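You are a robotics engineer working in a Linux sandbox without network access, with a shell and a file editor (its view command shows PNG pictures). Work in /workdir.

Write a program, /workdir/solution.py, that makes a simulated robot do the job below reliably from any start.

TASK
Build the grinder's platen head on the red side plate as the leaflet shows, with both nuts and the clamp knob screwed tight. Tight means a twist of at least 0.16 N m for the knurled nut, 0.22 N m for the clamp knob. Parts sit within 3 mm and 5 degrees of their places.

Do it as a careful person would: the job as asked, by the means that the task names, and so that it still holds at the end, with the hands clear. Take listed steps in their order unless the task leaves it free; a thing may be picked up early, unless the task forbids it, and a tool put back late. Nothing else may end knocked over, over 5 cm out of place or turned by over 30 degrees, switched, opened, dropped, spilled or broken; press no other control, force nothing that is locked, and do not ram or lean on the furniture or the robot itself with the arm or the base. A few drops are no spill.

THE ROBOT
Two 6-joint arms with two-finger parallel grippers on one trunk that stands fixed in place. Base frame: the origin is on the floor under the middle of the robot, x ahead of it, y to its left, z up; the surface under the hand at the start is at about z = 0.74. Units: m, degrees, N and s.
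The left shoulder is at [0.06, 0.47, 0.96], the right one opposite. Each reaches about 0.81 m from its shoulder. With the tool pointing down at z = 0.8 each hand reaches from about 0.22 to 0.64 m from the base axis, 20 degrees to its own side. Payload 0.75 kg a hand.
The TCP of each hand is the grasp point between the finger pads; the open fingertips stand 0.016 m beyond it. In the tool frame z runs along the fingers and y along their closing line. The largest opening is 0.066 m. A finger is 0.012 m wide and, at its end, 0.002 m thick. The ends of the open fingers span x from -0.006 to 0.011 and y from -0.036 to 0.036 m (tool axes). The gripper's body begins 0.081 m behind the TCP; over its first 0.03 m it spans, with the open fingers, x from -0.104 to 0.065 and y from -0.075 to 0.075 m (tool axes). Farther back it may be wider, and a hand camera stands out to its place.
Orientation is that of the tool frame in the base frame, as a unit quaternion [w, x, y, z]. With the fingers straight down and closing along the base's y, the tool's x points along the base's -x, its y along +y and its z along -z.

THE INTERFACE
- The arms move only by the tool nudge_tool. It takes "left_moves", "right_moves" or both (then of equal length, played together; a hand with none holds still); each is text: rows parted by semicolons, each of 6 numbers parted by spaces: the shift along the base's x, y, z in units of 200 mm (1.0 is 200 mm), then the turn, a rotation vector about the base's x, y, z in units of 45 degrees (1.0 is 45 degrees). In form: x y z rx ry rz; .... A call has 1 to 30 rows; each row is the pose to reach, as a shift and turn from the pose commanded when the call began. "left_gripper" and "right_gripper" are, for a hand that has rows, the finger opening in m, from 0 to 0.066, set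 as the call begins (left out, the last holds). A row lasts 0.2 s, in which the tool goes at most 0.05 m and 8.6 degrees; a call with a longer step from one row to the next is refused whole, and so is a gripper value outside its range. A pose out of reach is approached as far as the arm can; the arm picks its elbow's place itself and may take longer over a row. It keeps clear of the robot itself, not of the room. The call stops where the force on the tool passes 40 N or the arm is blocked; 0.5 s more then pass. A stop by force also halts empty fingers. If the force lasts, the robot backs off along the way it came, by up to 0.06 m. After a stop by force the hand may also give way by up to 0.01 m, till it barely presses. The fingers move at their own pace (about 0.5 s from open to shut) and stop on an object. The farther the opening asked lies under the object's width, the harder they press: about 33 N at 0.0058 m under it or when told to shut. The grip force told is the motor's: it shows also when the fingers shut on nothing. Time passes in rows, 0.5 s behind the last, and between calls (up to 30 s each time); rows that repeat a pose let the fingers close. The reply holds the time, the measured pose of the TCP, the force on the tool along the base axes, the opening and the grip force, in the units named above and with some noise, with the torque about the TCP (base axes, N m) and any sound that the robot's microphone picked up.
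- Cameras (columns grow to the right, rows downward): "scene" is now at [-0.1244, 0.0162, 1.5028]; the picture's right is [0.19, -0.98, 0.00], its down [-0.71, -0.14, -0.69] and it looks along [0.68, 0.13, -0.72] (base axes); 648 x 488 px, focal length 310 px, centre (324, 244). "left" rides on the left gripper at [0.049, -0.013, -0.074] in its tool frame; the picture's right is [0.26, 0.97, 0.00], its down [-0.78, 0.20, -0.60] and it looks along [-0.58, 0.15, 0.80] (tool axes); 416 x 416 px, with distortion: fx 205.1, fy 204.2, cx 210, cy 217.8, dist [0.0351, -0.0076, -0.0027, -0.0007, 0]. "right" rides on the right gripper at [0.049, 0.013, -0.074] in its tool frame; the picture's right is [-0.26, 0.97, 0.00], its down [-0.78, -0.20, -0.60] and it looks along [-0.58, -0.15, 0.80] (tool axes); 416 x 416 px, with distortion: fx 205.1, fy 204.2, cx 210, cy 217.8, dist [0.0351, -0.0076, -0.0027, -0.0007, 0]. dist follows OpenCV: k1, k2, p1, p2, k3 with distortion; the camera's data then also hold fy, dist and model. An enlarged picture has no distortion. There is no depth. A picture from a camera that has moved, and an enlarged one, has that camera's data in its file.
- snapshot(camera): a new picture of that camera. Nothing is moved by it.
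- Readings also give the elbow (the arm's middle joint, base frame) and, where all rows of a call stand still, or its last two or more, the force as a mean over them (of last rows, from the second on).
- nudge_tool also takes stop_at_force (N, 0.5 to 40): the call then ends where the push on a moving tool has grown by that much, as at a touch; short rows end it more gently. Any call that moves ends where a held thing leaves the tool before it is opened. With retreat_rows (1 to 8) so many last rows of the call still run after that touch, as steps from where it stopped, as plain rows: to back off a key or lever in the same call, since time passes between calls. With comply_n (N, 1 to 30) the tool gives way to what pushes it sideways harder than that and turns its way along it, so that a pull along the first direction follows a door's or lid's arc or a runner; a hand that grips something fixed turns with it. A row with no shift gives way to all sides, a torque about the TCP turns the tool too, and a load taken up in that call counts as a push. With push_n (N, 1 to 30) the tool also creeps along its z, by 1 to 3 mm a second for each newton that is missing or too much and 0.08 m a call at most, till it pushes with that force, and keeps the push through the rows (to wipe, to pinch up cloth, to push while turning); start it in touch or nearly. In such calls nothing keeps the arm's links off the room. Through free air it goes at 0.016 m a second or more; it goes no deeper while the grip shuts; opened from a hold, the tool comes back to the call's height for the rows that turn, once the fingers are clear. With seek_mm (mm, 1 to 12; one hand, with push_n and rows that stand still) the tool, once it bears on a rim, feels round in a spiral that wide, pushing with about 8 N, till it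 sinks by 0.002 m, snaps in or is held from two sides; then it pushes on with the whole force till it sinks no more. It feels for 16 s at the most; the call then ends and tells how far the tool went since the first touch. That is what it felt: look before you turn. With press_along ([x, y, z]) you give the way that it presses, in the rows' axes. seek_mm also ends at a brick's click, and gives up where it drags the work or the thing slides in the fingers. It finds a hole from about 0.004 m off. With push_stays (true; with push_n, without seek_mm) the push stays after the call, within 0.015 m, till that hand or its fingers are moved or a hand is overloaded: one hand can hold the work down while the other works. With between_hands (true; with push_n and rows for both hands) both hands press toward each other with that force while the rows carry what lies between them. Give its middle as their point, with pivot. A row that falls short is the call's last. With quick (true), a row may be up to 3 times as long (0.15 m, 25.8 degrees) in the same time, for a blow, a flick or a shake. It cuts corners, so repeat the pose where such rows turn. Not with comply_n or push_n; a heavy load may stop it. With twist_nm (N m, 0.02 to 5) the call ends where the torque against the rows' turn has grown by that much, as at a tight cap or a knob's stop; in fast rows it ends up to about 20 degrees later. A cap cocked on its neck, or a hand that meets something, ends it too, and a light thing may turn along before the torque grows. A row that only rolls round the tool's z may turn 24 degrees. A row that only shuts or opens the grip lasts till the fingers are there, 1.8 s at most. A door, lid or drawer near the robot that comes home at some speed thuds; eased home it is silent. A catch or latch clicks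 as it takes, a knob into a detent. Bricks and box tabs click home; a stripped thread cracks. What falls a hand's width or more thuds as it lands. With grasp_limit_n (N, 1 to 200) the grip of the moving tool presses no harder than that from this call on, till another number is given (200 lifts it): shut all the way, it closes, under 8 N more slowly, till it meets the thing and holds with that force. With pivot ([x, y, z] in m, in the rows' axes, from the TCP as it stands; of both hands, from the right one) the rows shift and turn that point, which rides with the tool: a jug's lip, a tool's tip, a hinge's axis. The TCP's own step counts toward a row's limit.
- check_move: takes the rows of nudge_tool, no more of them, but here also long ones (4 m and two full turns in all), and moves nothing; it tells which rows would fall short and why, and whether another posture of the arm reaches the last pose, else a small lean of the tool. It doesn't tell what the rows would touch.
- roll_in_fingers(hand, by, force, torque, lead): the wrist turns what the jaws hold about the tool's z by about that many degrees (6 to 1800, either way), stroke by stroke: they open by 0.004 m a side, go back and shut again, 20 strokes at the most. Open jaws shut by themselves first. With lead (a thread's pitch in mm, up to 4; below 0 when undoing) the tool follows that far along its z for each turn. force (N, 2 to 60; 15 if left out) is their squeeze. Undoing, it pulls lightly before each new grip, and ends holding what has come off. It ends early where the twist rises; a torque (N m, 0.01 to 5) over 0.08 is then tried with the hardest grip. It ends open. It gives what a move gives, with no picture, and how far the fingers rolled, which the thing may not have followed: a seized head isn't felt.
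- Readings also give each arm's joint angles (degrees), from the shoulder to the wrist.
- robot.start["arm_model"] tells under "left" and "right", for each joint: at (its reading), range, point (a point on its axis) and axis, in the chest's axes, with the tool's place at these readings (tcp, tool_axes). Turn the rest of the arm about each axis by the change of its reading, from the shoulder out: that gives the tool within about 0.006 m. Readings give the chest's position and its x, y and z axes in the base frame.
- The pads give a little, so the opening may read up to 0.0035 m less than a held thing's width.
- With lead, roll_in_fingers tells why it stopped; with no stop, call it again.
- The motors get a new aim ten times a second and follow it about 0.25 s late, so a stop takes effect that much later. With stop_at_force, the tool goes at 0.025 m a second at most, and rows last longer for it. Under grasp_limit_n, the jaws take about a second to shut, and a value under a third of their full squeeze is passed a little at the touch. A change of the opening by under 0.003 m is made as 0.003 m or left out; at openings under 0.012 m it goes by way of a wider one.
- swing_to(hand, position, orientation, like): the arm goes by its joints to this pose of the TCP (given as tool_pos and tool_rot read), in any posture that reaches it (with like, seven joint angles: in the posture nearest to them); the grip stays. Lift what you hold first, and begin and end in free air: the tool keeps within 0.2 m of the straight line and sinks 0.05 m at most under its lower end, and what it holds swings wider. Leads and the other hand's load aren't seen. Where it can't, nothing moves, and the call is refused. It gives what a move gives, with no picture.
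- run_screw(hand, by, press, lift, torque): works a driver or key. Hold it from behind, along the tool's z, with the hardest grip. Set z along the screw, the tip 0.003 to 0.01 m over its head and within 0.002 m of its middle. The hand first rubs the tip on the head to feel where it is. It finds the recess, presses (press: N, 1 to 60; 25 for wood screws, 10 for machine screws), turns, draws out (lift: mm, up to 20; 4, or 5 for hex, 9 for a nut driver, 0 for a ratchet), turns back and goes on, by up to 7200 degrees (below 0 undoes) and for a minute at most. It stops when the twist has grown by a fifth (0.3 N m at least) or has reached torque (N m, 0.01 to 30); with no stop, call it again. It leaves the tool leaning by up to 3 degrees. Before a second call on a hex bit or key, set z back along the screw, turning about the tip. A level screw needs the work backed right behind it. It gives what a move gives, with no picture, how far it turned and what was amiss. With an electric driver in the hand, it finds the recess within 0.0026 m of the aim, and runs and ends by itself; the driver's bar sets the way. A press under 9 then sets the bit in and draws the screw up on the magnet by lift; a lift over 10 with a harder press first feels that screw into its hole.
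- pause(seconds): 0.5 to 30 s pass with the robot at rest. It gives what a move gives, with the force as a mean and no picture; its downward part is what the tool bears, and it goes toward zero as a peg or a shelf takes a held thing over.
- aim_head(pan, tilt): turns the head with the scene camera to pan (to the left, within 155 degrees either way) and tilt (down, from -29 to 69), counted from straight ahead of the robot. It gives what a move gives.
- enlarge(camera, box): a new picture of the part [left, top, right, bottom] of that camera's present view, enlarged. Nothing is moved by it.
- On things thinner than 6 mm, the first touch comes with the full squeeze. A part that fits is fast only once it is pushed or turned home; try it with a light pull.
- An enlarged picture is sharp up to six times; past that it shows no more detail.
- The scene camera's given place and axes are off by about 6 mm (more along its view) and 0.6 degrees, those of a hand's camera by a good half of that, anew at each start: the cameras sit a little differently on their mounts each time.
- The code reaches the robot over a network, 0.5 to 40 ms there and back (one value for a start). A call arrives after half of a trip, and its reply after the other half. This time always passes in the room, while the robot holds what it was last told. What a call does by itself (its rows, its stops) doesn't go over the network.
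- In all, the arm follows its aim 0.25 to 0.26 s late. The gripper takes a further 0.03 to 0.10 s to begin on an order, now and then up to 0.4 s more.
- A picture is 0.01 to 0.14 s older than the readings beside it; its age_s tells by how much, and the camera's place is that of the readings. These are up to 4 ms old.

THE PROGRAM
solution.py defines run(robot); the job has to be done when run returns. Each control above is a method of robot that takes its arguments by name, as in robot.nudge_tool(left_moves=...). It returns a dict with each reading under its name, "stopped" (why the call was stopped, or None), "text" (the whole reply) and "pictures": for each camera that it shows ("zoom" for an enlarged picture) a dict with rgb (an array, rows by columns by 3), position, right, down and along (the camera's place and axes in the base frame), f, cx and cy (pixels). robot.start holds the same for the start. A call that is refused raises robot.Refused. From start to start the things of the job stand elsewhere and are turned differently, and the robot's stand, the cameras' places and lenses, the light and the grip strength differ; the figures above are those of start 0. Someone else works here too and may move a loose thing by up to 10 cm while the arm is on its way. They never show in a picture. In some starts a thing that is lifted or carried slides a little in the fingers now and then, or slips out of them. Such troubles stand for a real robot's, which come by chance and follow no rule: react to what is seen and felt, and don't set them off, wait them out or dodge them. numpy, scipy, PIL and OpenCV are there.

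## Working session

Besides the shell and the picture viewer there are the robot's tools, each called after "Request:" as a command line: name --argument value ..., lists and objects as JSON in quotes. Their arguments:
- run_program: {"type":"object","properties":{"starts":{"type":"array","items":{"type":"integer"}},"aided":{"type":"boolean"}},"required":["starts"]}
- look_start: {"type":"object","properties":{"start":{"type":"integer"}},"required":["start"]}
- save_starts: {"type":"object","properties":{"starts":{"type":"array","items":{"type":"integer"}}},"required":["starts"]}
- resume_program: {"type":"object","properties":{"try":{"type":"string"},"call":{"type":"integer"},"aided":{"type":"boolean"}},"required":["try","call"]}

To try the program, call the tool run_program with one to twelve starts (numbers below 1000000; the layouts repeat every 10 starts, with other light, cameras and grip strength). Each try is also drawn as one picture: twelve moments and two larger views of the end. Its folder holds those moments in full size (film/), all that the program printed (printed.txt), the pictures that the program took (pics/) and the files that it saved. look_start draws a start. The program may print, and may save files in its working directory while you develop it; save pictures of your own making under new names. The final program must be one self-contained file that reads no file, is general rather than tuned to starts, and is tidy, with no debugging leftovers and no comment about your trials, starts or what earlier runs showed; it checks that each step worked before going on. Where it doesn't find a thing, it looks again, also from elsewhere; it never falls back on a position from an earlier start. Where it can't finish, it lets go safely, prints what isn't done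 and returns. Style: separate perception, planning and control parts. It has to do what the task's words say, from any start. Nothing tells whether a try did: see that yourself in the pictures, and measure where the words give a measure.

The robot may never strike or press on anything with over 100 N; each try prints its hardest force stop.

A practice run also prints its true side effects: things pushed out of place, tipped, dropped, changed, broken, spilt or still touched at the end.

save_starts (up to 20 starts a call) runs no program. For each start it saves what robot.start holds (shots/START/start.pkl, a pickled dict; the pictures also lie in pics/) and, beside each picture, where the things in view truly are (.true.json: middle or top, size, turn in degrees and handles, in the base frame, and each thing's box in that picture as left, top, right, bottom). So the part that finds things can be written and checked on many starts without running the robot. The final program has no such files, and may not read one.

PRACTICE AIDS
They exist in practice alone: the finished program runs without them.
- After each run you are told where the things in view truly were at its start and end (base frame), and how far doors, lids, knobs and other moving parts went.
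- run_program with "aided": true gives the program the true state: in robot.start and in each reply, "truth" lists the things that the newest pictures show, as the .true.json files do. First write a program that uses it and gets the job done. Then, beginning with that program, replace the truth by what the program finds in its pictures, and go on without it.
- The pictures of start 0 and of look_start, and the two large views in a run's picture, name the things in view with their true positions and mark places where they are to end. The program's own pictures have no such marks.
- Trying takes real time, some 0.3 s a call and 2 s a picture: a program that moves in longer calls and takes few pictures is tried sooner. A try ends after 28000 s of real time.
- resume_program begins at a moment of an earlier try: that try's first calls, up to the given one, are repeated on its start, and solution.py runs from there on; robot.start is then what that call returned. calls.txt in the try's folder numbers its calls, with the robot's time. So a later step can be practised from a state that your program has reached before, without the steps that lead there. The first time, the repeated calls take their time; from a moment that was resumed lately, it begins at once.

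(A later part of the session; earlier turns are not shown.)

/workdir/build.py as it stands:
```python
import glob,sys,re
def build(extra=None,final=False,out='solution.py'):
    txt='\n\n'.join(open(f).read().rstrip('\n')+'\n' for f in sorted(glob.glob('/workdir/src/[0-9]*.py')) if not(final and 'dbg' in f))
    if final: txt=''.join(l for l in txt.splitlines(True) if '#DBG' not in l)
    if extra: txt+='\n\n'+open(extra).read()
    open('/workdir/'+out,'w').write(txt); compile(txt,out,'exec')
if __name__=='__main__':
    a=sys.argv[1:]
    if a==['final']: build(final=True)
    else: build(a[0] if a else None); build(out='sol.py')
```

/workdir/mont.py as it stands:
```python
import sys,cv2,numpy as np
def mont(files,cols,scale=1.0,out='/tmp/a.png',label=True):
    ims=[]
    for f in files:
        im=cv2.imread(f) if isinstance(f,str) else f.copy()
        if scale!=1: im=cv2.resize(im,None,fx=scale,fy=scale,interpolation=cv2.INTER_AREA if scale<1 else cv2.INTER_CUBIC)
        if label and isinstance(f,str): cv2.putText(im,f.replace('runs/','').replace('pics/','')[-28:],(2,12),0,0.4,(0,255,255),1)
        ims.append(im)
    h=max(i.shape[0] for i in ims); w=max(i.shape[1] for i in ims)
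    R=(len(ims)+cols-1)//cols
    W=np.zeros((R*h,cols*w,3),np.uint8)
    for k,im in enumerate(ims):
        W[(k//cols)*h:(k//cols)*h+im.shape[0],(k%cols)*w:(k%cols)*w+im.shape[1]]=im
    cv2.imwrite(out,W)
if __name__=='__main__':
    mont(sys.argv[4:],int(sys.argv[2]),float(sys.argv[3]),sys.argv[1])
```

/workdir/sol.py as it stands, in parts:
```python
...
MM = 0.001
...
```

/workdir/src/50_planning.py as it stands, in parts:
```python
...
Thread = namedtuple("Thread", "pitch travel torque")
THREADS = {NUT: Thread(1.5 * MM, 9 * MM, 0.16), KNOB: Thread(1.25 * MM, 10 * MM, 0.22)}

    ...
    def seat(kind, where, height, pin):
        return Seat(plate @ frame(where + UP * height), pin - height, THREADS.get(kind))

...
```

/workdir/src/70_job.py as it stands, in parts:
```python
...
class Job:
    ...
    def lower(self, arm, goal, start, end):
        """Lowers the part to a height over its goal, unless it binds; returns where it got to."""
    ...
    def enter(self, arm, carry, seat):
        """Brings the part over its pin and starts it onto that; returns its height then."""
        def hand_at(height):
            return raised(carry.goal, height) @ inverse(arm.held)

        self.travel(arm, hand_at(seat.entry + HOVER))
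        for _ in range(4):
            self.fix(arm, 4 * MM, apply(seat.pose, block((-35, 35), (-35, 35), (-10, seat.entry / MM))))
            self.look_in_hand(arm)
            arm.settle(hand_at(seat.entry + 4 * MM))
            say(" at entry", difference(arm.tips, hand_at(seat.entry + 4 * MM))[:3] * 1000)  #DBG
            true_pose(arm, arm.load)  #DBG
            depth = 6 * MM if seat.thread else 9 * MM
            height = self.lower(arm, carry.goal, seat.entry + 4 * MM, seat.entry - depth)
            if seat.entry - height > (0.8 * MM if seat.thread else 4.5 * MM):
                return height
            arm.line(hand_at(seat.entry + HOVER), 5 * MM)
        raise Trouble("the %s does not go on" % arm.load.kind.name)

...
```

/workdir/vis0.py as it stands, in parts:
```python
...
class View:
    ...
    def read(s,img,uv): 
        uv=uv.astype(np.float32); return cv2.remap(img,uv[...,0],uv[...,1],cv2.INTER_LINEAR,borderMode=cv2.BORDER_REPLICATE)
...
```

```bash
cd /workdir; cat runs/020_start0/log.txt | cut -c1-220; cat runs/020_start0/printed.txt
```

```text
829 CARRY clamp knob left cost 26.90 tilt 36.00 36.00 from [535.3 210.0 757.1] -28.68 to [507.3 -10.1 804.0] -17.03 stroke 60.00
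832  look clamp knob 0.84 164 [-0.1  0.3 -0.3] [ 0.0 -0.0  0.0]
835  look clamp knob 0.84 181 [ 0.1 -0.1 -0.2] [ 0.0 -0.0  0.0]
837  at grasp [-0.3 -0.1 -0.1]
838  gripped 32.50 33.20 [-0.3 -0.2 -0.1]
840  look clamp knob 0.94 197 [-0.2 -0.5 -0.2] [-0.1 -0.0  0.0]
840    truth [-2.9 10.4  1.2] tilt 1 mine 0.57 at [0.53, 0.221, 0.818]
843  fix 0.69 487 [-0.4 -0.3 -0.1] [0.3 0.1 0.1]
844  look clamp knob 0.93 197 [ 0.0  0.1 -0.0] [ 0.1 -0.1  0.0]
844    truth [-1.9 10.5 -0.1] tilt 0 mine 0.52 at [0.502, -0.002, 0.869]
845  at entry [-0.4 -0.8 -0.1]
845    truth [-1.9 10.8 -0.9] tilt 0 mine 0.12 at [0.505, 0.0, 0.858]
846   lower 6.50 [-1.1 -0.6  1.8] 32.40
848   stroke 0 9.79 60.00 [0.09, 0.06] 0 0 32.40 [([0.504, 0.0, 0.85], -145.0, 0)]
851  look clamp knob 0.98 184 [-2.0 -0.1 -1.4] [ 0.0  0.0 -0.0]
851    truth [-3.3 10.1 -2.3] tilt 0 mine 0.00 at [0.504, 0.0, 0.85]
854   stroke 1 9.58 60.00 [0.06, 0.1, 0.11] 0 0 32.30 [([0.504, 0.0, 0.85], 152.0, 0)]
859   stroke 2 9.38 60.00 [0.11, 0.07, 0.13] 0 0 31.90 [([0.504, 0.0, 0.849], 90.0, 0)]
865   stroke 3 9.17 60.00 [0.13, 0.06, 0.09] 0 0 31.90 [([0.504, 0.0, 0.849], 29.0, 0)]
872   stroke 4 8.96 60.00 [0.09, 0.07, 0.08] 0 0 31.90 [([0.504, 0.0, 0.849], -32.0, 0)]
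875  look clamp knob 0.95 177 [-2.1 -0.2 -1.3] [ 0.0  0.0 -0.0]
875    truth [-3.3 10.1 -2.5] tilt 0 mine 0.00 at [0.504, 0.0, 0.849]
878   stroke 5 8.75 60.00 [0.08, 0.03, 0.1] 0 0 31.90 [([0.504, 0.0, 0.849], -92.0, 0)]
883   stroke 6 8.54 60.00 [0.1, 0.08, 0.12] 0 0 31.90 [([0.504, 0.0, 0.849], -153.0, 0)]
888   stroke 7 8.33 60.00 [0.12, 0.04, 0.12] 0 0 31.90 [([0.504, 0.0, 0.848], 147.0, 0)]
893   stroke 8 8.13 60.00 [0.12, 0.05, 0.09] 0 0 31.90 [([0.504, 0.0, 0.848], 87.0, 0)]
896  look clamp knob 0.97 180 [-1.9 -0.3 -1.6] [ 0.0  0.0 -0.0]
896    truth [-3.3 10.1 -2.6] tilt 0 mine 0.00 at [0.504, 0.0, 0.848]
899   stroke 9 7.92 60.00 [0.09, 0.08, 0.09] 0 0 31.90 [([0.504, 0.0, 0.848], 26.0, 0)]
904   stroke 10 7.71 60.00 [0.09, 0.03, 0.08] 0 0 31.90 [([0.504, 0.0, 0.848], -34.0, 0)]
909   stroke 11 7.50 60.00 [0.08, 0.07, 0.11] 0 0 32.10 [([0.504, 0.0, 0.847], -94.0, 0)]
914   stroke 12 7.29 60.00 [0.11, 0.08, 0.1] 0 0 31.90 [([0.504, 0.0, 0.847], -154.0, 0)]
917  look clamp knob 0.91 165 [-1.7 -0.2 -1.6] [-0.0  0.0 -0.0]
917    truth [-3.3 10.1 -2.8] tilt 0 mine 0.00 at [0.504, 0.0, 0.847]
920   stroke 13 7.08 60.00 [0.1, 0.07, 0.11] 0 0 31.90 [([0.504, 0.0, 0.847], 146.0, 0)]
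925   stroke 14 6.88 60.00 [0.11, 0.03, 0.11] 0 0 32.10 [([0.504, 0.0, 0.847], 85.0, 0)]
930   stroke 15 6.67 60.00 [0.11, 0.07, 0.08] 0 0 31.90 [([0.504, 0.0, 0.847], 26.0, 0)]
935   stroke 16 6.46 60.00 [0.08, 0.1, 0.08] 0 0 31.90 [([0.504, 0.0, 0.846], -34.0, 0)]
938  look clamp knob 0.96 172 [-2.0 -0.1 -1.5] [ 0.0  0.0 -0.0]
938    truth [-3.3 10.1 -3.0] tilt 0 mine 0.00 at [0.504, 0.0, 0.846]
941   stroke 17 6.25 60.00 [0.08, 0.07, 0.16] 0 0 32.30 [([0.504, 0.0, 0.846], -94.0, 0)]
946   stroke 18 6.04 60.00 [0.16, 0.06, 0.12] 0 0 31.90 [([0.504, 0.0, 0.846], -154.0, 0)]
951   stroke 19 5.83 60.00 [0.12, 0.13, 0.1] 0 0 31.90 [([0.504, 0.0, 0.846], 146.0, 0)]
956   stroke 20 5.63 60.00 [0.1, 0.03, 0.11] 0 0 32.10 [([0.504, 0.0, 0.846], 86.0, 0)]
959  look clamp knob 0.98 174 [-2.1 -0.1 -1.7] [ 0.0  0.0 -0.0]
959    truth [-3.3 10.1 -2.1] tilt 0 mine 0.00 at [0.504, 0.0, 0.846]
962   stroke 21 5.42 60.00 [0.11, 0.09, 0.09] 0 0 31.90 [([0.504, 0.0, 0.845], 25.0, 0)]
967   stroke 22 5.21 60.00 [0.09, 0.04, 0.1] 0 0 32.10 [([0.504, 0.0, 0.845], -35.0, 0)]
972   stroke 23 5.00 60.00 [0.1, 0.1, 0.08] 0 0 32.30 [([0.504, 0.0, 0.845], -95.0, 0)]
977   stroke 24 4.79 60.00 [0.08, 0.09, 0.06] 0 0 32.10 [([0.504, 0.0, 0.845], -155.0, 0)]
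980  look clamp knob 0.92 162 [-1.9 -0.3 -1.8] [-0.0  0.0 -0.0]
980    truth [-3.3 10.1 -2.3] tilt 0 mine 0.00 at [0.504, 0.0, 0.845]
983   stroke 25 4.58 60.00 [0.06, 0.08, 0.1] 0 0 31.90 [([0.504, 0.0, 0.845], 145.0, 0)]
988   stroke 26 4.38 60.00 [0.1, 0.08, 0.09] 0 0 32.30 [([0.504, 0.0, 0.844], 85.0, 0)]
993   stroke 27 4.17 60.00 [0.09, 0.06, 0.08] 0 0 32.30 [([0.504, 0.0, 0.844], 24.0, 0)]
998   stroke 28 3.96 60.00 [0.08, 0.08, 0.12] 0 0 32.30 [([0.504, 0.0, 0.844], -36.0, 0)]
1001  look clamp knob 0.93 160 [-2.0 -0.3 -1.7] [ 0.0  0.0 -0.0]
1001    truth [-3.3 10.1 -2.5] tilt 0 mine 0.00 at [0.504, 0.0, 0.844]
1004   stroke 29 3.75 60.00 [0.12, 0.08, 0.08] 0 0 32.40 [([0.504, 0.0, 0.844], -96.0, 0)]
1009   stroke 30 3.54 60.00 [0.08, 0.06, 0.09] 0 0 32.40 [([0.504, 0.0, 0.844], -157.0, 0)]
1014   stroke 31 3.33 60.00 [0.09, 0.04, 0.12] 0 0 32.40 [([0.504, 0.0, 0.843], 143.0, 0)]
1019   stroke 32 3.13 60.00 [0.12, 0.05, 0.08] 0 0 32.30 [([0.504, 0.0, 0.843], 82.0, 0)]
1022  look clamp knob 0.99 167 [-2.2 -0.3 -1.6] [ 0.0  0.0 -0.0]
1022    truth [-3.3 10.1 -2.6] tilt 0 mine 0.00 at [0.504, 0.0, 0.843]
1025   stroke 33 2.92 60.00 [0.08, 0.06, 0.09] 0 0 32.50 [([0.504, 0.0, 0.843], 23.0, 0)]
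1030   stroke 34 2.71 60.00 [0.09, 0.07, 0.11] 0 0 32.50 [([0.504, 0.0, 0.843], -37.0, 0)]
1035   stroke 35 2.50 60.00 [0.11, 0.08, 0.21] 0 0 32.30 [([0.504, 0.0, 0.842], -97.0, 0)]
1039   stroke 36 2.40 30.00 [0.08, 0.21, 0.63] 1 1 32.30 [([0.504, 0.0, 0.842], -119.0, 0)]
1042  look clamp knob 0.95 163 [-1.9 -0.2 -1.4] [ 0.0  0.0 -0.0]
1042    truth [-3.3 10.1 -2.9] tilt 0 mine 0.00 at [0.504, 0.0, 0.842]
1044   stroke 37 2.35 13.00 [0.21, 0.63, 0.72] 2 2 32.50 [([0.504, 0.0, 0.842], -125.0, 0)]
1048   stroke 38 2.31 13.00 [0.63, 0.72, 0.72] 3 3 32.70 [([0.504, 0.0, 0.842], -125.0, 0)]
1053   stroke 39 2.26 13.00 [0.72, 0.72, 0.77] 4 4 32.50 [([0.504, 0.0, 0.842], -125.0, 0)]
1057   stroke 40 2.22 13.00 [0.72, 0.77, 0.74] 5 5 32.50 [([0.504, 0.0, 0.842], -126.0, 0)]
1060  look clamp knob 0.92 157 [-1.8 -0.1 -1.4] [ 0.0  0.0 -0.0]
1060    truth [-3.3 10.1 -2.7] tilt 0 mine 0.00 at [0.504, 0.0, 0.842]
1062  look clamp knob 0.85 156 [-2.0 -0.0  1.2] [ 0.0 -0.0  0.0]
1062    truth [-3.3 10.1 -0.5] tilt 0 mine 0.00 at [0.504, 0.0, 0.842]
```

View /workdir/runs/020_start0/film.png

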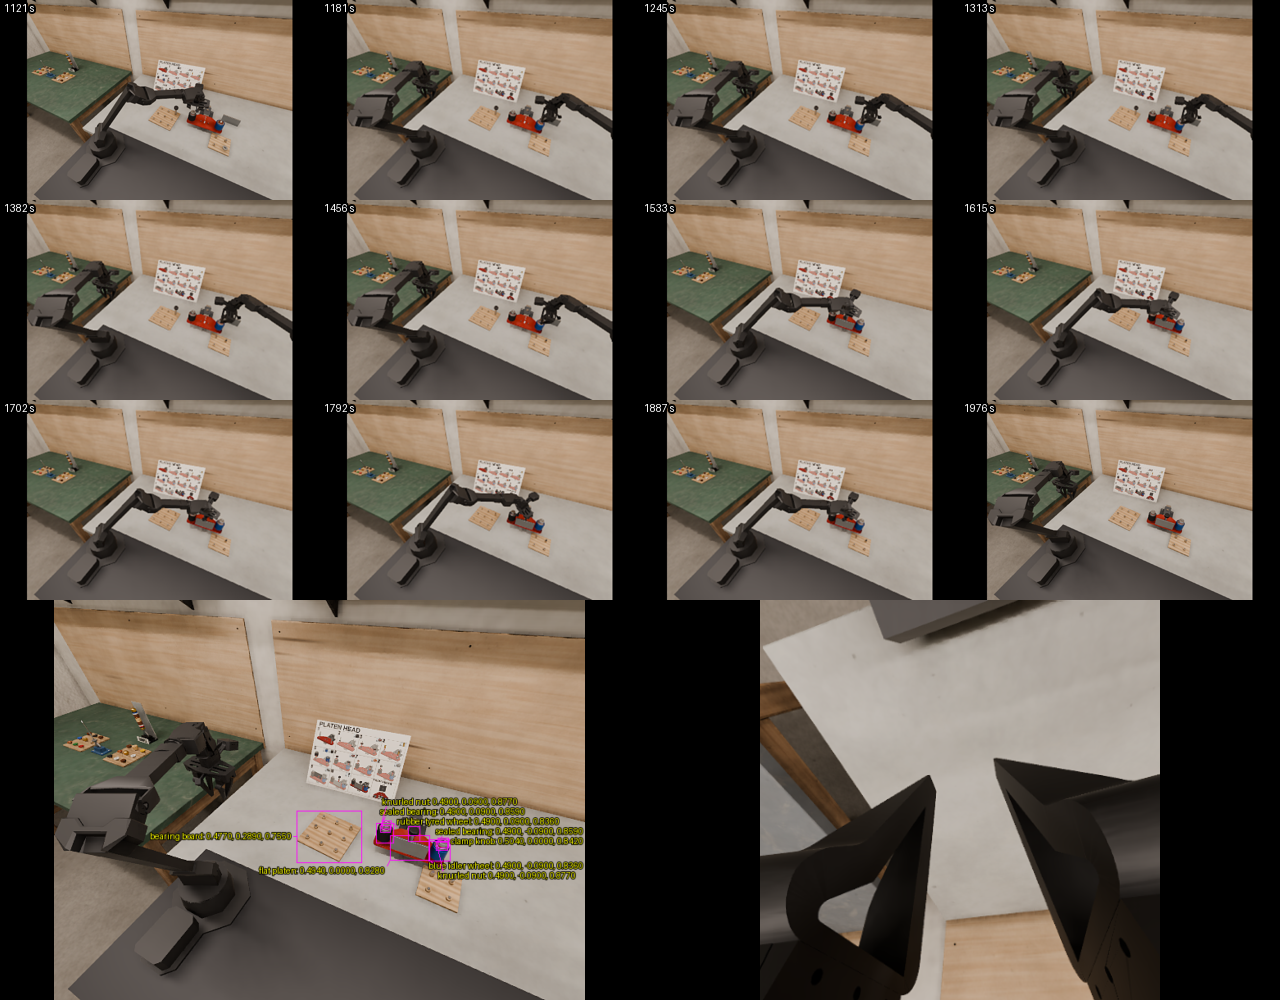

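```bash
cd /workdir; python3 - <<'E'
def sub(f,a,b):
    s=open(f).read(); assert s.count(a)==1,(f,a,s.count(a))
    open(f,'w').write(s.replace(a,b))
sub('src/50_planning.py','Thread(1.25 * MM, 10 * MM, 0.22)','Thread(1.25 * MM, 7.5 * MM, 0.22)')
sub('src/70_job.py','''            depth = 6 * MM if seat.thread else 9 * MM
            height = self.lower(arm, carry.goal, seat.entry + 4 * MM, seat.entry - depth)
            if seat.entry - height > (0.8 * MM if seat.thread else 4.5 * MM):
''','''            depth = seat.entry - seat.thread.travel if seat.thread else 9 * MM
            height = self.lower(arm, carry.goal, seat.entry + 4 * MM,
                                seat.entry - depth - 3.5 * MM * bool(seat.thread))
            if seat.entry - height > 0.45 * depth:
''')
E
cat > ed.py <<'E'
def sub(f,a,b):
    f='/workdir/src/'+f if '/' not in f else f
    s=open(f).read(); assert s.count(a)==1,(f,a,s.count(a))
    open(f,'w').write(s.replace(a,b))
E
python3 build.py
```

```text
(no output)
```

Request:
run_program --starts '[1,2,3,4,5,6,7,8,9]' --aided true

```text
start 1: the program ran to its end; ended at 2091 s after 1168 calls; force stops 0; side effects: none; picture: runs/021_start1/film.png
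truly, at the start (base frame, m): short spacer middle [0.37, 0.104, 0.763], turned -67.0 degrees; sealed bearing middle [0.32, 0.218, 0.762], turned -67.0 degrees; distance sleeve middle [0.518, -0.158, 0.775], turned -110.0 degrees; rubber tyred wheel middle [0.498, -0.313, 0.764], turned -117.0 degrees; sealed bearing middle [0.377, 0.243, 0.762], turned -67.0 degrees; thrust washer middle [0.434, 0.267, 0.759], turned -67.0 degrees; short spacer middle [0.427, 0.129, 0.763], turned -67.0 degrees; sealed bearing middle [0.345, 0.161, 0.762], turned -67.0 degrees; distance sleeve middle [0.497, -0.216, 0.775], turned -110.0 degrees; blue idler wheel middle [0.606, -0.333, 0.764], turned -127.0 degrees; sealed bearing middle [0.402, 0.186, 0.762], turned -67.0 degrees; thrust washer middle [0.459, 0.21, 0.759], turned -67.0 degrees; flat platen middle [0.657, -0.168, 0.772], turned -86.0 degrees; knurled nut middle [0.46, -0.136, 0.764], turned -110.0 degrees; knurled nut middle [0.439, -0.195, 0.764], turned -110.0 degrees; clamp knob middle [0.484, 0.154, 0.795], turned -67.0 degrees
truly, at the end (base frame, m): short spacer middle [0.49, 0.09, 0.802], turned -68.0 degrees; sealed bearing middle [0.49, 0.09, 0.813], turned -65.0 degrees; rubber tyred wheel middle [0.49, 0.09, 0.836], turned -55.0 degrees; sealed bearing middle [0.49, -0.09, 0.859], turned -110.0 degrees; thrust washer middle [0.49, -0.09, 0.867], turned -134.0 degrees; short spacer middle [0.49, -0.09, 0.802], turned -87.0 degrees; sealed bearing middle [0.49, -0.09, 0.813], turned -91.0 degrees; blue idler wheel middle [0.49, -0.09, 0.836], turned -140.0 degrees; sealed bearing middle [0.49, 0.09, 0.859], turned -67.0 degrees; thrust washer middle [0.49, 0.09, 0.867], turned -88.0 degrees; flat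 platen middle [0.494, 0.0, 0.828], turned -90.0 degrees; knurled nut middle [0.49, -0.09, 0.877], turned -59.0 degrees; knurled nut middle [0.49, 0.09, 0.877], turned 0.0 degrees; clamp knob middle [0.504, 0.0, 0.842], turned -65.0 degrees

start 2: the program ran to its end; ended at 999 s after 644 calls; force stops 0; side effects: none; picture: runs/021_start2/film.png
truly, at the start (base frame, m): short spacer middle [0.483, 0.184, 0.763], turned -98.0 degrees; sealed bearing middle [0.499, 0.306, 0.762], turned -98.0 degrees; distance sleeve middle [0.438, -0.114, 0.775], turned -58.0 degrees; rubber tyred wheel middle [0.499, -0.318, 0.764], turned -96.0 degrees; sealed bearing middle [0.561, 0.298, 0.762], turned -98.0 degrees; sealed bearing middle [0.491, 0.245, 0.762], turned -98.0 degrees; distance sleeve middle [0.471, -0.167, 0.775], turned -58.0 degrees; blue idler wheel middle [0.611, -0.374, 0.764], turned -60.0 degrees; sealed bearing middle [0.553, 0.237, 0.762], turned -98.0 degrees; flat platen middle [0.616, -0.199, 0.772], turned -87.0 degrees; knurled nut middle [0.385, -0.147, 0.764], turned -58.0 degrees; knurled nut middle [0.418, -0.2, 0.764], turned -58.0 degrees; clamp knob middle [0.606, 0.167, 0.795], turned -98.0 degrees; sleeve board middle [0.428, -0.157, 0.754], turned -58.0 degrees
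truly, at the end (base frame, m): sealed bearing middle [0.49, 0.09, 0.813], turned -119.0 degrees; rubber tyred wheel middle [0.491, 0.09, 0.836], turned -32.0 degrees; sealed bearing middle [0.49, 0.09, 0.869], turned 144.0 degrees; blue idler wheel middle [0.49, -0.09, 0.836], turned -17.0 degrees; sealed bearing middle [0.49, 0.09, 0.859], turned -88.0 degrees; flat platen middle [0.616, -0.199, 0.772], turned -87.0 degrees; knurled nut middle [0.386, -0.147, 0.764], turned -58.0 degrees; knurled nut middle [0.418, -0.2, 0.764], turned -58.0 degrees; clamp knob middle [0.605, 0.168, 0.795], turned -97.0 degrees; bearing board middle [0.551, 0.237, 0.755], turned -97.0 degrees; sleeve board middle [0.428, -0.157, 0.754], turned -58.0 degrees; leaflet middle [0.821, 0.312, 0.873], turned -79.0 degrees
254 the sleeve is not seated
305 the blue wheel is not where it was
375 the bearing is not seated
407 the bearing is not seated
438 the bearing is not seated
467 the bearing is not seated
493 the bearing is not seated
523 the bearing is not seated
550 the bearing is not seated
582 the bearing is not seated
612 the bearing is not seated
644 the bearing is not seated
Not done: the bearing is not seated

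start 3: the program ran to its end; ended at 550 s after 304 calls; force stops 0; side effects: none; picture: runs/021_start3/film.png
truly, at the start (base frame, m): short spacer middle [0.437, 0.353, 0.763], turned -126.0 degrees; sealed bearing middle [0.51, 0.454, 0.762], turned -126.0 degrees; distance sleeve middle [0.532, -0.072, 0.775], turned -118.0 degrees; rubber tyred wheel middle [0.414, -0.253, 0.764], turned -57.0 degrees; sealed bearing middle [0.56, 0.417, 0.762], turned -126.0 degrees; thrust washer middle [0.61, 0.381, 0.759], turned -126.0 degrees; short spacer middle [0.487, 0.317, 0.763], turned -126.0 degrees; sealed bearing middle [0.474, 0.404, 0.762], turned -126.0 degrees; distance sleeve middle [0.504, -0.127, 0.775], turned -118.0 degrees; blue idler wheel middle [0.658, -0.241, 0.764], turned -77.0 degrees; sealed bearing middle [0.524, 0.367, 0.762], turned -126.0 degrees; thrust washer middle [0.574, 0.331, 0.759], turned -126.0 degrees; flat platen middle [0.628, -0.129, 0.772], turned -97.0 degrees; knurled nut middle [0.478, -0.044, 0.764], turned -118.0 degrees; knurled nut middle [0.449, -0.098, 0.764], turned -118.0 degrees; clamp knob middle [0.538, 0.281, 0.795], turned -126.0 degrees
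truly, at the end (base frame, m): short spacer middle [0.49, 0.19, 0.802], turned -141.0 degrees; sealed bearing middle [0.49, 0.01, 0.813], turned -172.0 degrees; distance sleeve middle [0.49, 0.189, 0.836], turned -63.0 degrees; rubber tyred wheel middle [0.414, -0.253, 0.764], turned -57.0 degrees; sealed bearing middle [0.56, 0.417, 0.762], turned -126.0 degrees; thrust washer middle [0.61, 0.381, 0.759], turned -126.0 degrees; short spacer middle [0.49, 0.01, 0.802], turned -154.0 degrees; sealed bearing middle [0.49, 0.19, 0.813], turned -149.0 degrees; distance sleeve middle [0.45, 0.095, 0.749], turned -95.0 degrees; blue idler wheel middle [0.658, -0.241, 0.764], turned -77.0 degrees; sealed bearing middle [0.523, 0.367, 0.762], turned -126.0 degrees; thrust washer middle [0.574, 0.331, 0.759], turned -126.0 degrees; flat platen middle [0.628, -0.129, 0.772], turned -97.0 degrees; knurled nut middle [0.478, -0.044, 0.764], turned -118.0 degrees; knurled nut middle [0.449, -0.098, 0.764], turned -118.0 degrees; clamp knob middle [0.537, 0.281, 0.795], turned -126.0 degrees
180 the left hand was stopped: stopped in row 19 (left hand): the held thing left the tool; the commande
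239 no sleeve was found
248 no sleeve was found
255 no sleeve was found
262 no sleeve was found
269 no sleeve was found
276 no sleeve was found
283 no sleeve was found
290 no sleeve was found
297 no sleeve was found
304 no sleeve was found
Not done: no sleeve was found

start 4: the program ran to its end; ended at 9731 s after 6489 calls; force stops 0; side effects: none; picture: runs/021_start4/film.png
truly, at the start (base frame, m): short spacer middle [0.374, 0.353, 0.763], turned -119.0 degrees; sealed bearing middle [0.434, 0.462, 0.762], turned -119.0 degrees; distance sleeve middle [0.476, -0.078, 0.775], turned -107.0 degrees; rubber tyred wheel middle [0.613, -0.274, 0.764], turned -116.0 degrees; sealed bearing middle [0.488, 0.432, 0.762], turned -119.0 degrees; thrust washer middle [0.542, 0.402, 0.759], turned -119.0 degrees; short spacer middle [0.428, 0.323, 0.763], turned -119.0 degrees; sealed bearing middle [0.404, 0.408, 0.762], turned -119.0 degrees; distance sleeve middle [0.458, -0.137, 0.775], turned -107.0 degrees; blue idler wheel middle [0.575, -0.178, 0.764], turned -100.0 degrees; sealed bearing middle [0.458, 0.378, 0.762], turned -119.0 degrees; thrust washer middle [0.512, 0.348, 0.759], turned -119.0 degrees; flat platen middle [0.679, -0.15, 0.772], turned -111.0 degrees; knurled nut middle [0.417, -0.059, 0.764], turned -107.0 degrees; knurled nut middle [0.399, -0.119, 0.764], turned -107.0 degrees; clamp knob middle [0.482, 0.293, 0.795], turned -119.0 degrees
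truly, at the end (base frame, m): short spacer middle [0.49, 0.01, 0.802], turned -149.0 degrees; sealed bearing middle [0.49, 0.01, 0.813], turned -164.0 degrees; rubber tyred wheel middle [0.49, 0.19, 0.836], turned -82.0 degrees; sealed bearing middle [0.49, 0.19, 0.859], turned -133.0 degrees; thrust washer middle [0.49, 0.19, 0.867], turned -94.0 degrees; short spacer middle [0.49, 0.19, 0.802], turned -130.0 degrees; sealed bearing middle [0.49, 0.19, 0.813], turned -141.0 degrees; blue idler wheel middle [0.49, 0.01, 0.836], turned -71.0 degrees; sealed bearing middle [0.49, 0.01, 0.859], turned -154.0 degrees; thrust washer middle [0.49, 0.01, 0.867], turned -111.0 degrees; flat platen middle [0.679, -0.15, 0.772], turned -111.0 degrees; knurled nut middle [0.49, 0.19, 0.877], turned -42.0 degrees; knurled nut middle [0.398, -0.119, 0.764], turned -107.0 degrees; clamp knob middle [0.482, 0.293, 0.795], turned -119.0 degrees; bearing board middle [0.457, 0.378, 0.755], turned -119.0 degrees; leaflet middle [0.811, 0.28, 0.873], turned -85.0 degrees
295 the left hand was stopped: stopped in row 7 (left hand): the held thing left the tool; the commanded
1052 the nut did not come tight
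1652 the nut did not come tight
2267 the nut did not come tight
2882 the nut did not come tight
3470 the nut did not come tight
4059 the nut did not come tight
4644 the nut did not come tight
5255 the nut did not come tight
5872 the nut did not come tight
6489 the nut did not come tight
Not done: the nut did not come tight

start 5: the program ran to its end; ended at 596 s after 348 calls; force stops 0; side effects: none; picture: runs/021_start5/film.png
truly, at the start (base frame, m): short spacer middle [0.473, 0.218, 0.763], turned -73.0 degrees; sealed bearing middle [0.437, 0.336, 0.762], turned -73.0 degrees; distance sleeve middle [0.576, -0.195, 0.775], turned -120.0 degrees; rubber tyred wheel middle [0.342, -0.33, 0.764], turned -124.0 degrees; sealed bearing middle [0.496, 0.354, 0.762], turned -73.0 degrees; thrust washer middle [0.556, 0.373, 0.759], turned -73.0 degrees; short spacer middle [0.533, 0.236, 0.763], turned -73.0 degrees; sealed bearing middle [0.455, 0.277, 0.762], turned -73.0 degrees; distance sleeve middle [0.545, -0.248, 0.775], turned -120.0 degrees; blue idler wheel middle [0.562, -0.344, 0.764], turned -59.0 degrees; sealed bearing middle [0.514, 0.295, 0.762], turned -73.0 degrees; thrust washer middle [0.574, 0.313, 0.759], turned -73.0 degrees; flat platen middle [0.706, -0.24, 0.772], turned -79.0 degrees; knurled nut middle [0.522, -0.164, 0.764], turned -120.0 degrees; knurled nut middle [0.491, -0.217, 0.764], turned -120.0 degrees; clamp knob middle [0.592, 0.254, 0.795], turned -73.0 degrees
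truly, at the end (base frame, m): short spacer middle [0.49, -0.09, 0.802], turned -129.0 degrees; sealed bearing middle [0.437, 0.336, 0.762], turned -73.0 degrees; distance sleeve middle [0.49, -0.09, 0.836], turned -136.0 degrees; rubber tyred wheel middle [0.319, -0.283, 0.765], turned -154.0 degrees; sealed bearing middle [0.49, -0.09, 0.813], turned -144.0 degrees; thrust washer middle [0.555, 0.373, 0.759], turned -73.0 degrees; short spacer middle [0.49, 0.09, 0.802], turned -88.0 degrees; sealed bearing middle [0.49, 0.09, 0.813], turned -88.0 degrees; distance sleeve middle [0.49, 0.09, 0.836], turned -87.0 degrees; blue idler wheel middle [0.562, -0.344, 0.764], turned -59.0 degrees; sealed bearing middle [0.514, 0.295, 0.762], turned -73.0 degrees; thrust washer middle [0.574, 0.314, 0.759], turned -73.0 degrees; flat platen middle [0.706, -0.24, 0.772], turned -79.0 degrees; knurled nut middle [0.522, -0.164, 0.764], turned -120.0 degrees; knurled nut middle [0.491, -0.217, 0.764], turned -120.0 degrees; clamp knob middle [0.592, 0.254, 0.795], turned -73.0 degrees
281 the right hand was stopped: stopped in row 5 (right hand): the held thing left the tool; the command
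292 no black wheel was found
299 no black wheel was found
306 no black wheel was found
313 no black wheel was found
320 no black wheel was found
327 no black wheel was found
334 no black wheel was found
341 no black wheel was found
348 no black wheel was found
Not done: no black wheel was found

start 6: the program ran to its end; ended at 1082 s after 659 calls; force stops 0; side effects: gh nut0 is still touched; picture: runs/021_start6/film.png
truly, at the start (base frame, m): short spacer middle [0.459, 0.346, 0.763], turned -118.0 degrees; sealed bearing middle [0.516, 0.456, 0.762], turned -118.0 degrees; distance sleeve middle [0.47, -0.067, 0.775], turned -105.0 degrees; rubber tyred wheel middle [0.518, -0.302, 0.764], turned -92.0 degrees; sealed bearing middle [0.571, 0.427, 0.762], turned -118.0 degrees; thrust washer middle [0.626, 0.398, 0.759], turned -118.0 degrees; short spacer middle [0.514, 0.317, 0.763], turned -118.0 degrees; sealed bearing middle [0.488, 0.401, 0.762], turned -118.0 degrees; distance sleeve middle [0.454, -0.127, 0.775], turned -105.0 degrees; blue idler wheel middle [0.626, -0.263, 0.764], turned -109.0 degrees; sealed bearing middle [0.543, 0.372, 0.762], turned -118.0 degrees; thrust washer middle [0.598, 0.343, 0.759], turned -118.0 degrees; flat platen middle [0.613, -0.08, 0.772], turned -87.0 degrees; knurled nut middle [0.41, -0.051, 0.764], turned -105.0 degrees; knurled nut middle [0.394, -0.111, 0.764], turned -105.0 degrees; clamp knob middle [0.569, 0.288, 0.795], turned -118.0 degrees
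truly, at the end (base frame, m): short spacer middle [0.49, 0.19, 0.802], turned -134.0 degrees; sealed bearing middle [0.49, 0.19, 0.859], turned -157.0 degrees; distance sleeve middle [0.49, 0.19, 0.836], turned -115.0 degrees; rubber tyred wheel middle [0.49, 0.189, 0.836], turned -28.0 degrees; sealed bearing middle [0.49, 0.01, 0.859], turned -173.0 degrees; thrust washer middle [0.49, 0.19, 0.867], turned -92.0 degrees; short spacer middle [0.49, 0.01, 0.802], turned -148.0 degrees; blue idler wheel middle [0.49, 0.01, 0.836], turned -61.0 degrees; sealed bearing middle [0.49, 0.01, 0.813], turned -152.0 degrees; thrust washer middle [0.49, 0.01, 0.867], turned -121.0 degrees; flat platen middle [0.613, -0.08, 0.772], turned -87.0 degrees; knurled nut middle [0.061, 0.082, 0.147], turned -100.0 degrees; knurled nut middle [0.49, 0.19, 0.877], turned -8.0 degrees; clamp knob middle [0.569, 0.288, 0.795], turned -118.0 degrees; bearing board middle [0.542, 0.372, 0.755], turned -118.0 degrees
406 the nut is not on its thread
594 no nut was found
603 no nut was found
610 no nut was found
617 no nut was found
624 no nut was found
631 no nut was found
638 no nut was found
645 no nut was found
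652 no nut was found
659 no nut was found
Not done: no nut was found

start 7: the program ran to its end; ended at 10 s after 11 calls; force stops 0; side effects: none; picture: runs/021_start7/film.png
truly, at the start (base frame, m): short spacer middle [0.399, 0.28, 0.763], turned -74.0 degrees; sealed bearing middle [0.365, 0.4, 0.762], turned -74.0 degrees; distance sleeve middle [0.494, -0.029, 0.775], turned -71.0 degrees; rubber tyred wheel middle [0.476, -0.215, 0.764], turned -102.0 degrees; sealed bearing middle [0.424, 0.417, 0.762], turned -74.0 degrees; thrust washer middle [0.484, 0.434, 0.759], turned -74.0 degrees; short spacer middle [0.459, 0.298, 0.763], turned -74.0 degrees; sealed bearing middle [0.382, 0.34, 0.762], turned -74.0 degrees; distance sleeve middle [0.515, -0.088, 0.775], turned -71.0 degrees; blue idler wheel middle [0.567, -0.211, 0.764], turned -101.0 degrees; sealed bearing middle [0.441, 0.357, 0.762], turned -74.0 degrees; thrust washer middle [0.501, 0.375, 0.759], turned -74.0 degrees; flat platen middle [0.637, -0.076, 0.772], turned -103.0 degrees; knurled nut middle [0.436, -0.05, 0.764], turned -71.0 degrees; knurled nut middle [0.456, -0.108, 0.764], turned -71.0 degrees; clamp knob middle [0.518, 0.315, 0.795], turned -74.0 degrees
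truly, at the end (base frame, m): short spacer middle [0.399, 0.28, 0.763], turned -74.0 degrees; sealed bearing middle [0.365, 0.4, 0.762], turned -74.0 degrees; distance sleeve middle [0.494, -0.029, 0.775], turned -71.0 degrees; rubber tyred wheel middle [0.476, -0.215, 0.764], turned -102.0 degrees; sealed bearing middle [0.424, 0.417, 0.762], turned -74.0 degrees; thrust washer middle [0.484, 0.434, 0.759], turned -74.0 degrees; short spacer middle [0.459, 0.298, 0.763], turned -74.0 degrees; sealed bearing middle [0.382, 0.34, 0.762], turned -74.0 degrees; distance sleeve middle [0.515, -0.088, 0.775], turned -71.0 degrees; blue idler wheel middle [0.567, -0.211, 0.764], turned -101.0 degrees; sealed bearing middle [0.441, 0.357, 0.762], turned -74.0 degrees; thrust washer middle [0.501, 0.375, 0.759], turned -74.0 degrees; flat platen middle [0.637, -0.076, 0.772], turned -103.0 degrees; knurled nut middle [0.436, -0.05, 0.764], turned -71.0 degrees; knurled nut middle [0.456, -0.108, 0.764], turned -71.0 degrees; clamp knob middle [0.518, 0.315, 0.795], turned -74.0 degrees
Not done: the red plate was not found

start 8: the program ran to its end; ended at 10 s after 10 calls; force stops 0; side effects: none; picture: runs/021_start8/film.png
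truly, at the start (base frame, m): short spacer middle [0.466, 0.255, 0.763], turned -81.0 degrees; sealed bearing middle [0.447, 0.377, 0.762], turned -81.0 degrees; distance sleeve middle [0.469, -0.053, 0.775], turned -79.0 degrees; rubber tyred wheel middle [0.491, -0.253, 0.764], turned -79.0 degrees; sealed bearing middle [0.508, 0.387, 0.762], turned -81.0 degrees; thrust washer middle [0.569, 0.397, 0.759], turned -81.0 degrees; short spacer middle [0.528, 0.265, 0.763], turned -81.0 degrees; sealed bearing middle [0.457, 0.316, 0.762], turned -81.0 degrees; distance sleeve middle [0.481, -0.113, 0.775], turned -79.0 degrees; blue idler wheel middle [0.638, -0.213, 0.764], turned -89.0 degrees; sealed bearing middle [0.518, 0.326, 0.762], turned -81.0 degrees; thrust washer middle [0.579, 0.336, 0.759], turned -81.0 degrees; flat platen middle [0.628, -0.078, 0.772], turned -99.0 degrees; knurled nut middle [0.408, -0.064, 0.764], turned -79.0 degrees; knurled nut middle [0.42, -0.125, 0.764], turned -79.0 degrees; clamp knob middle [0.589, 0.274, 0.795], turned -81.0 degrees
truly, at the end (base frame, m): short spacer middle [0.466, 0.255, 0.763], turned -81.0 degrees; sealed bearing middle [0.447, 0.377, 0.762], turned -81.0 degrees; distance sleeve middle [0.469, -0.053, 0.775], turned -79.0 degrees; rubber tyred wheel middle [0.491, -0.253, 0.764], turned -79.0 degrees; sealed bearing middle [0.508, 0.387, 0.762], turned -81.0 degrees; thrust washer middle [0.569, 0.397, 0.759], turned -81.0 degrees; short spacer middle [0.528, 0.265, 0.763], turned -81.0 degrees; sealed bearing middle [0.457, 0.316, 0.762], turned -81.0 degrees; distance sleeve middle [0.481, -0.113, 0.775], turned -79.0 degrees; blue idler wheel middle [0.638, -0.213, 0.764], turned -89.0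 degrees; sealed bearing middle [0.518, 0.326, 0.762], turned -81.0 degrees; thrust washer middle [0.579, 0.336, 0.759], turned -81.0 degrees; flat platen middle [0.628, -0.078, 0.772], turned -99.0 degrees; knurled nut middle [0.408, -0.064, 0.764], turned -79.0 degrees; knurled nut middle [0.42, -0.125, 0.764], turned -79.0 degrees; clamp knob middle [0.589, 0.274, 0.795], turned -81.0 degrees
Not done: the red plate was not found

start 9: the program ran to its end; ended at 1963 s after 1127 calls; force stops 1, the hardest at 40 N; side effects: none; picture: runs/021_start9/film.png
truly, at the start (base frame, m): short spacer middle [0.483, 0.274, 0.763], turned -88.0 degrees; sealed bearing middle [0.478, 0.398, 0.762], turned -88.0 degrees; distance sleeve middle [0.49, -0.103, 0.775], turned -120.0 degrees; rubber tyred wheel middle [0.489, -0.298, 0.764], turned -96.0 degrees; sealed bearing middle [0.54, 0.4, 0.762], turned -88.0 degrees; thrust washer middle [0.602, 0.403, 0.759], turned -88.0 degrees; short spacer middle [0.545, 0.276, 0.763], turned -88.0 degrees; sealed bearing middle [0.481, 0.336, 0.762], turned -88.0 degrees; distance sleeve middle [0.459, -0.156, 0.775], turned -120.0 degrees; blue idler wheel middle [0.656, -0.266, 0.764], turned -92.0 degrees; sealed bearing middle [0.542, 0.338, 0.762], turned -88.0 degrees; thrust washer middle [0.604, 0.341, 0.759], turned -88.0 degrees; flat platen middle [0.643, -0.093, 0.772], turned -113.0 degrees; knurled nut middle [0.437, -0.071, 0.764], turned -120.0 degrees; knurled nut middle [0.405, -0.125, 0.764], turned -120.0 degrees; clamp knob middle [0.607, 0.279, 0.795], turned -88.0 degrees
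truly, at the end (base frame, m): short spacer middle [0.49, 0.19, 0.802], turned -85.0 degrees; rubber tyred wheel middle [0.49, 0.19, 0.836], turned -23.0 degrees; sealed bearing middle [0.49, 0.01, 0.859], turned -113.0 degrees; thrust washer middle [0.49, 0.01, 0.867], turned -138.0 degrees; short spacer middle [0.49, 0.01, 0.802], turned -114.0 degrees; sealed bearing middle [0.49, 0.19, 0.859], turned -113.0 degrees; blue idler wheel middle [0.491, 0.01, 0.836], turned -43.0 degrees; sealed bearing middle [0.49, 0.01, 0.813], turned -122.0 degrees; thrust washer middle [0.49, 0.19, 0.867], turned -57.0 degrees; flat platen middle [0.493, 0.1, 0.828], turned -90.0 degrees; knurled nut middle [0.49, 0.19, 0.877], turned -61.0 degrees; knurled nut middle [0.49, 0.01, 0.877], turned -68.0 degrees; clamp knob middle [0.504, 0.1, 0.842], turned -45.0 degrees; bearing board middle [0.542, 0.338, 0.755], turned -87.0 degrees
808 the right hand was stopped: stopped in row 7 (right hand): the held thing left the tool; the command
820 no platen was found
827 no platen was found
834 no platen was found
856 the right hand was stopped: stopped in row 15 (right hand): the force on the tool passed its limit a
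922 the left hand was stopped: stopped in row 6 (left hand): the held thing left the tool; the commanded
```

```bash
cd /workdir
for s in 1 2 3 4 5 6 7 8 9; do echo == $s; grep -E "TROUBLE|STOPPED|TEXT|no fix" runs/021_start$s/log.txt | cut -c1-260 | uniq -f1 | head -8; done
```

```text
== 1
== 2
254 TROUBLE the sleeve is not seated
305 TROUBLE the blue wheel is not where it was
375 TROUBLE the bearing is not seated
== 3
180 STOPPED stopped in row 19 (left hand): the held thing left the tool; the commanded pose is now the measured one
180 TEXT heard: thud
180 TROUBLE the left hand was stopped: stopped in row 19 (left hand): the held thing left the tool; the commanded pose is now the measured one
239 TROUBLE no sleeve was found
== 4
295 STOPPED stopped in row 7 (left hand): the held thing left the tool; the commanded pose is now the measured one
295 TROUBLE the left hand was stopped: stopped in row 7 (left hand): the held thing left the tool; the commanded pose is now the measured one
1052 TROUBLE the nut did not come tight
== 5
281 STOPPED stopped in row 5 (right hand): the held thing left the tool; the commanded pose is now the measured one
281 TROUBLE the right hand was stopped: stopped in row 5 (right hand): the held thing left the tool; the commanded pose is now the measured one
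292 TROUBLE no black wheel was found
== 6
403 TEXT heard: thud
406 TROUBLE the nut is not on its thread
594 TROUBLE no nut was found
== 7
== 8
== 9
808 STOPPED stopped in row 7 (right hand): the held thing left the tool; the commanded pose is now the measured one
808 TROUBLE the right hand was stopped: stopped in row 7 (right hand): the held thing left the tool; the commanded pose is now the measured one
820 TROUBLE no platen was found
856 STOPPED stopped in row 15 (right hand): the force on the tool passed its limit at 40 N (the readings are from after the stop); the commanded pose is now the measured one
856 TROUBLE the right hand was stopped: stopped in row 15 (right hand): the force on the tool passed its limit at 40 N (the readings are from after the stop); the commanded pose is now the measured one
858 TEXT heard: thud
922 STOPPED stopped in row 6 (left hand): the held thing left the tool; the commanded pose is now the measured one
922 TROUBLE the left hand was stopped: stopped in row 6 (left hand): the held thing left the tool; the commanded pose is now the measured onegrep: runs/021_start7/log.txt: No such file or directory
grep: runs/021_start8/log.txt: No such file or directory
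```

```bash
cd /workdir; for s in 1 2 3 4 5 6 7 8 9; do d=runs/021_start$s; echo $s $(stat -c %y $d/solution.py | cut -c12-19) $(stat -c %y $d/film.png | cut -c12-19) $(ls -tr $d/v*.jpg 2>/dev/null| head -1 | xargs stat -c %y 2>/dev/null| cut -c12-19) $(ls -tr $d/v*.jpg 2>/dev/null| tail -1 | xargs stat -c %y 2>/dev/null| cut -c12-19) $(ls $d/pics/*.png | wc -l); done; df -h /workdir | tail -1; du -sh runs; python3 mont.py /tmp/a.png 3 0.8 runs/021_start7/v*.jpg runs/021_start8/v*.jpg; ls runs/021_start7 runs/021_start8
```

```text
1 20:03:58 00:00:00 20:04:05 20:38:59 188
2 20:03:53 00:00:00 20:03:59 20:23:47 217
3 20:04:00 00:00:00 20:04:07 20:11:58 144
4 20:03:18 00:00:00 20:03:27 22:34:21 447
5 20:03:57 00:00:00 20:04:04 20:12:54 146
6 20:03:19 00:00:00 20:03:28 20:25:14 211
7 20:04:24 00:00:00 20:04:34 20:04:34 8
8 20:03:16 00:00:00 7
9 20:03:14 00:00:00 20:03:23 20:39:00 226
/dev/vda        252G  2.4G   79G   3% /
960M	runs
runs/021_start7:
calls.txt
film
film.png
log.pkl
pics
printed.txt
solution.py
v0009_plate.jpg

runs/021_start8:
calls.txt
film
film.png
log.pkl
pics
printed.txt
solution.py[ WARN:0@0.013] global loadsave.cpp:275 findDecoder imread_('runs/021_start8/v*.jpg'): can't open/read file: check file path/integrity
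Traceback (most recent call last):
  File "/workdir/mont.py", line 16, in <module>
    mont(sys.argv[4:],int(sys.argv[2]),float(sys.argv[3]),sys.argv[1])
    ~~~~^^^^^^^^^^^^^^^^^^^^^^^^^^^^^^^^^^^^^^^^^^^^^^^^^^^^^^^^^^^^^^
  File "/workdir/mont.py", line 6, in mont
    if scale!=1: im=cv2.resize(im,None,fx=scale,fy=scale,interpolation=cv2.INTER_AREA if scale<1 else cv2.INTER_CUBIC)
                    ~~~~~~~~~~^^^^^^^^^^^^^^^^^^^^^^^^^^^^^^^^^^^^^^^^^^^^^^^^^^^^^^^^^^^^^^^^^^^^^^^^^^^^^^^^^^^^^^^^
cv2.error: OpenCV(4.12.0) /io/opencv/modules/imgproc/src/resize.cpp:4208: error: (-215:Assertion failed) !ssize.empty() in function 'resize'
```

View /tmp/a.png

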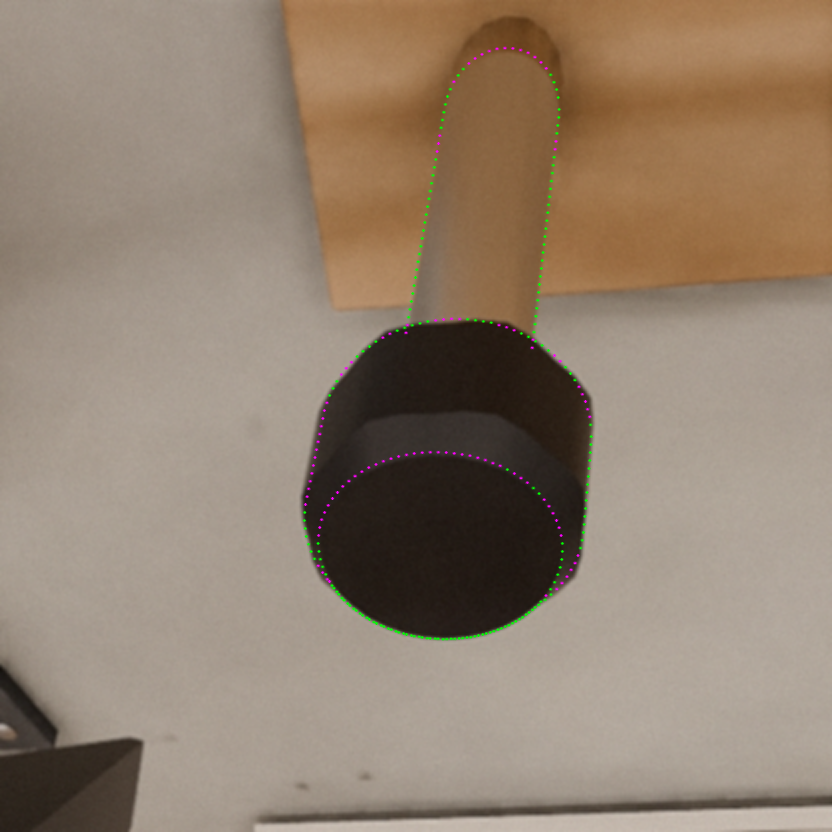

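```bash
cd /workdir; ls runs/021_start7/pics runs/021_start8/pics | tr '\n' ' '; python3 mont.py /tmp/b.png 3 0.8 $(ls runs/021_start7/pics/*zoom.png | head -2) runs/021_start7/v0009_plate.jpg $(ls runs/021_start8/pics/*zoom.png | head -3)
```

```text
runs/021_start7/pics: 000_left.json 000_left.png 000_right.json 000_right.png 000_scene.json 000_scene.png 005_zoom.json 005_zoom.png 007_zoom.json 007_zoom.png 009_zoom.json 009_zoom.png 010_zoom.json 010_zoom.png 012_zoom.json 012_zoom.png  runs/021_start8/pics: 000_left.json 000_left.png 000_right.json 000_right.png 000_scene.json 000_scene.png 005_zoom.json 005_zoom.png 007_zoom.json 007_zoom.png 009_zoom.json 009_zoom.png 011_zoom.json 011_zoom.png 
```

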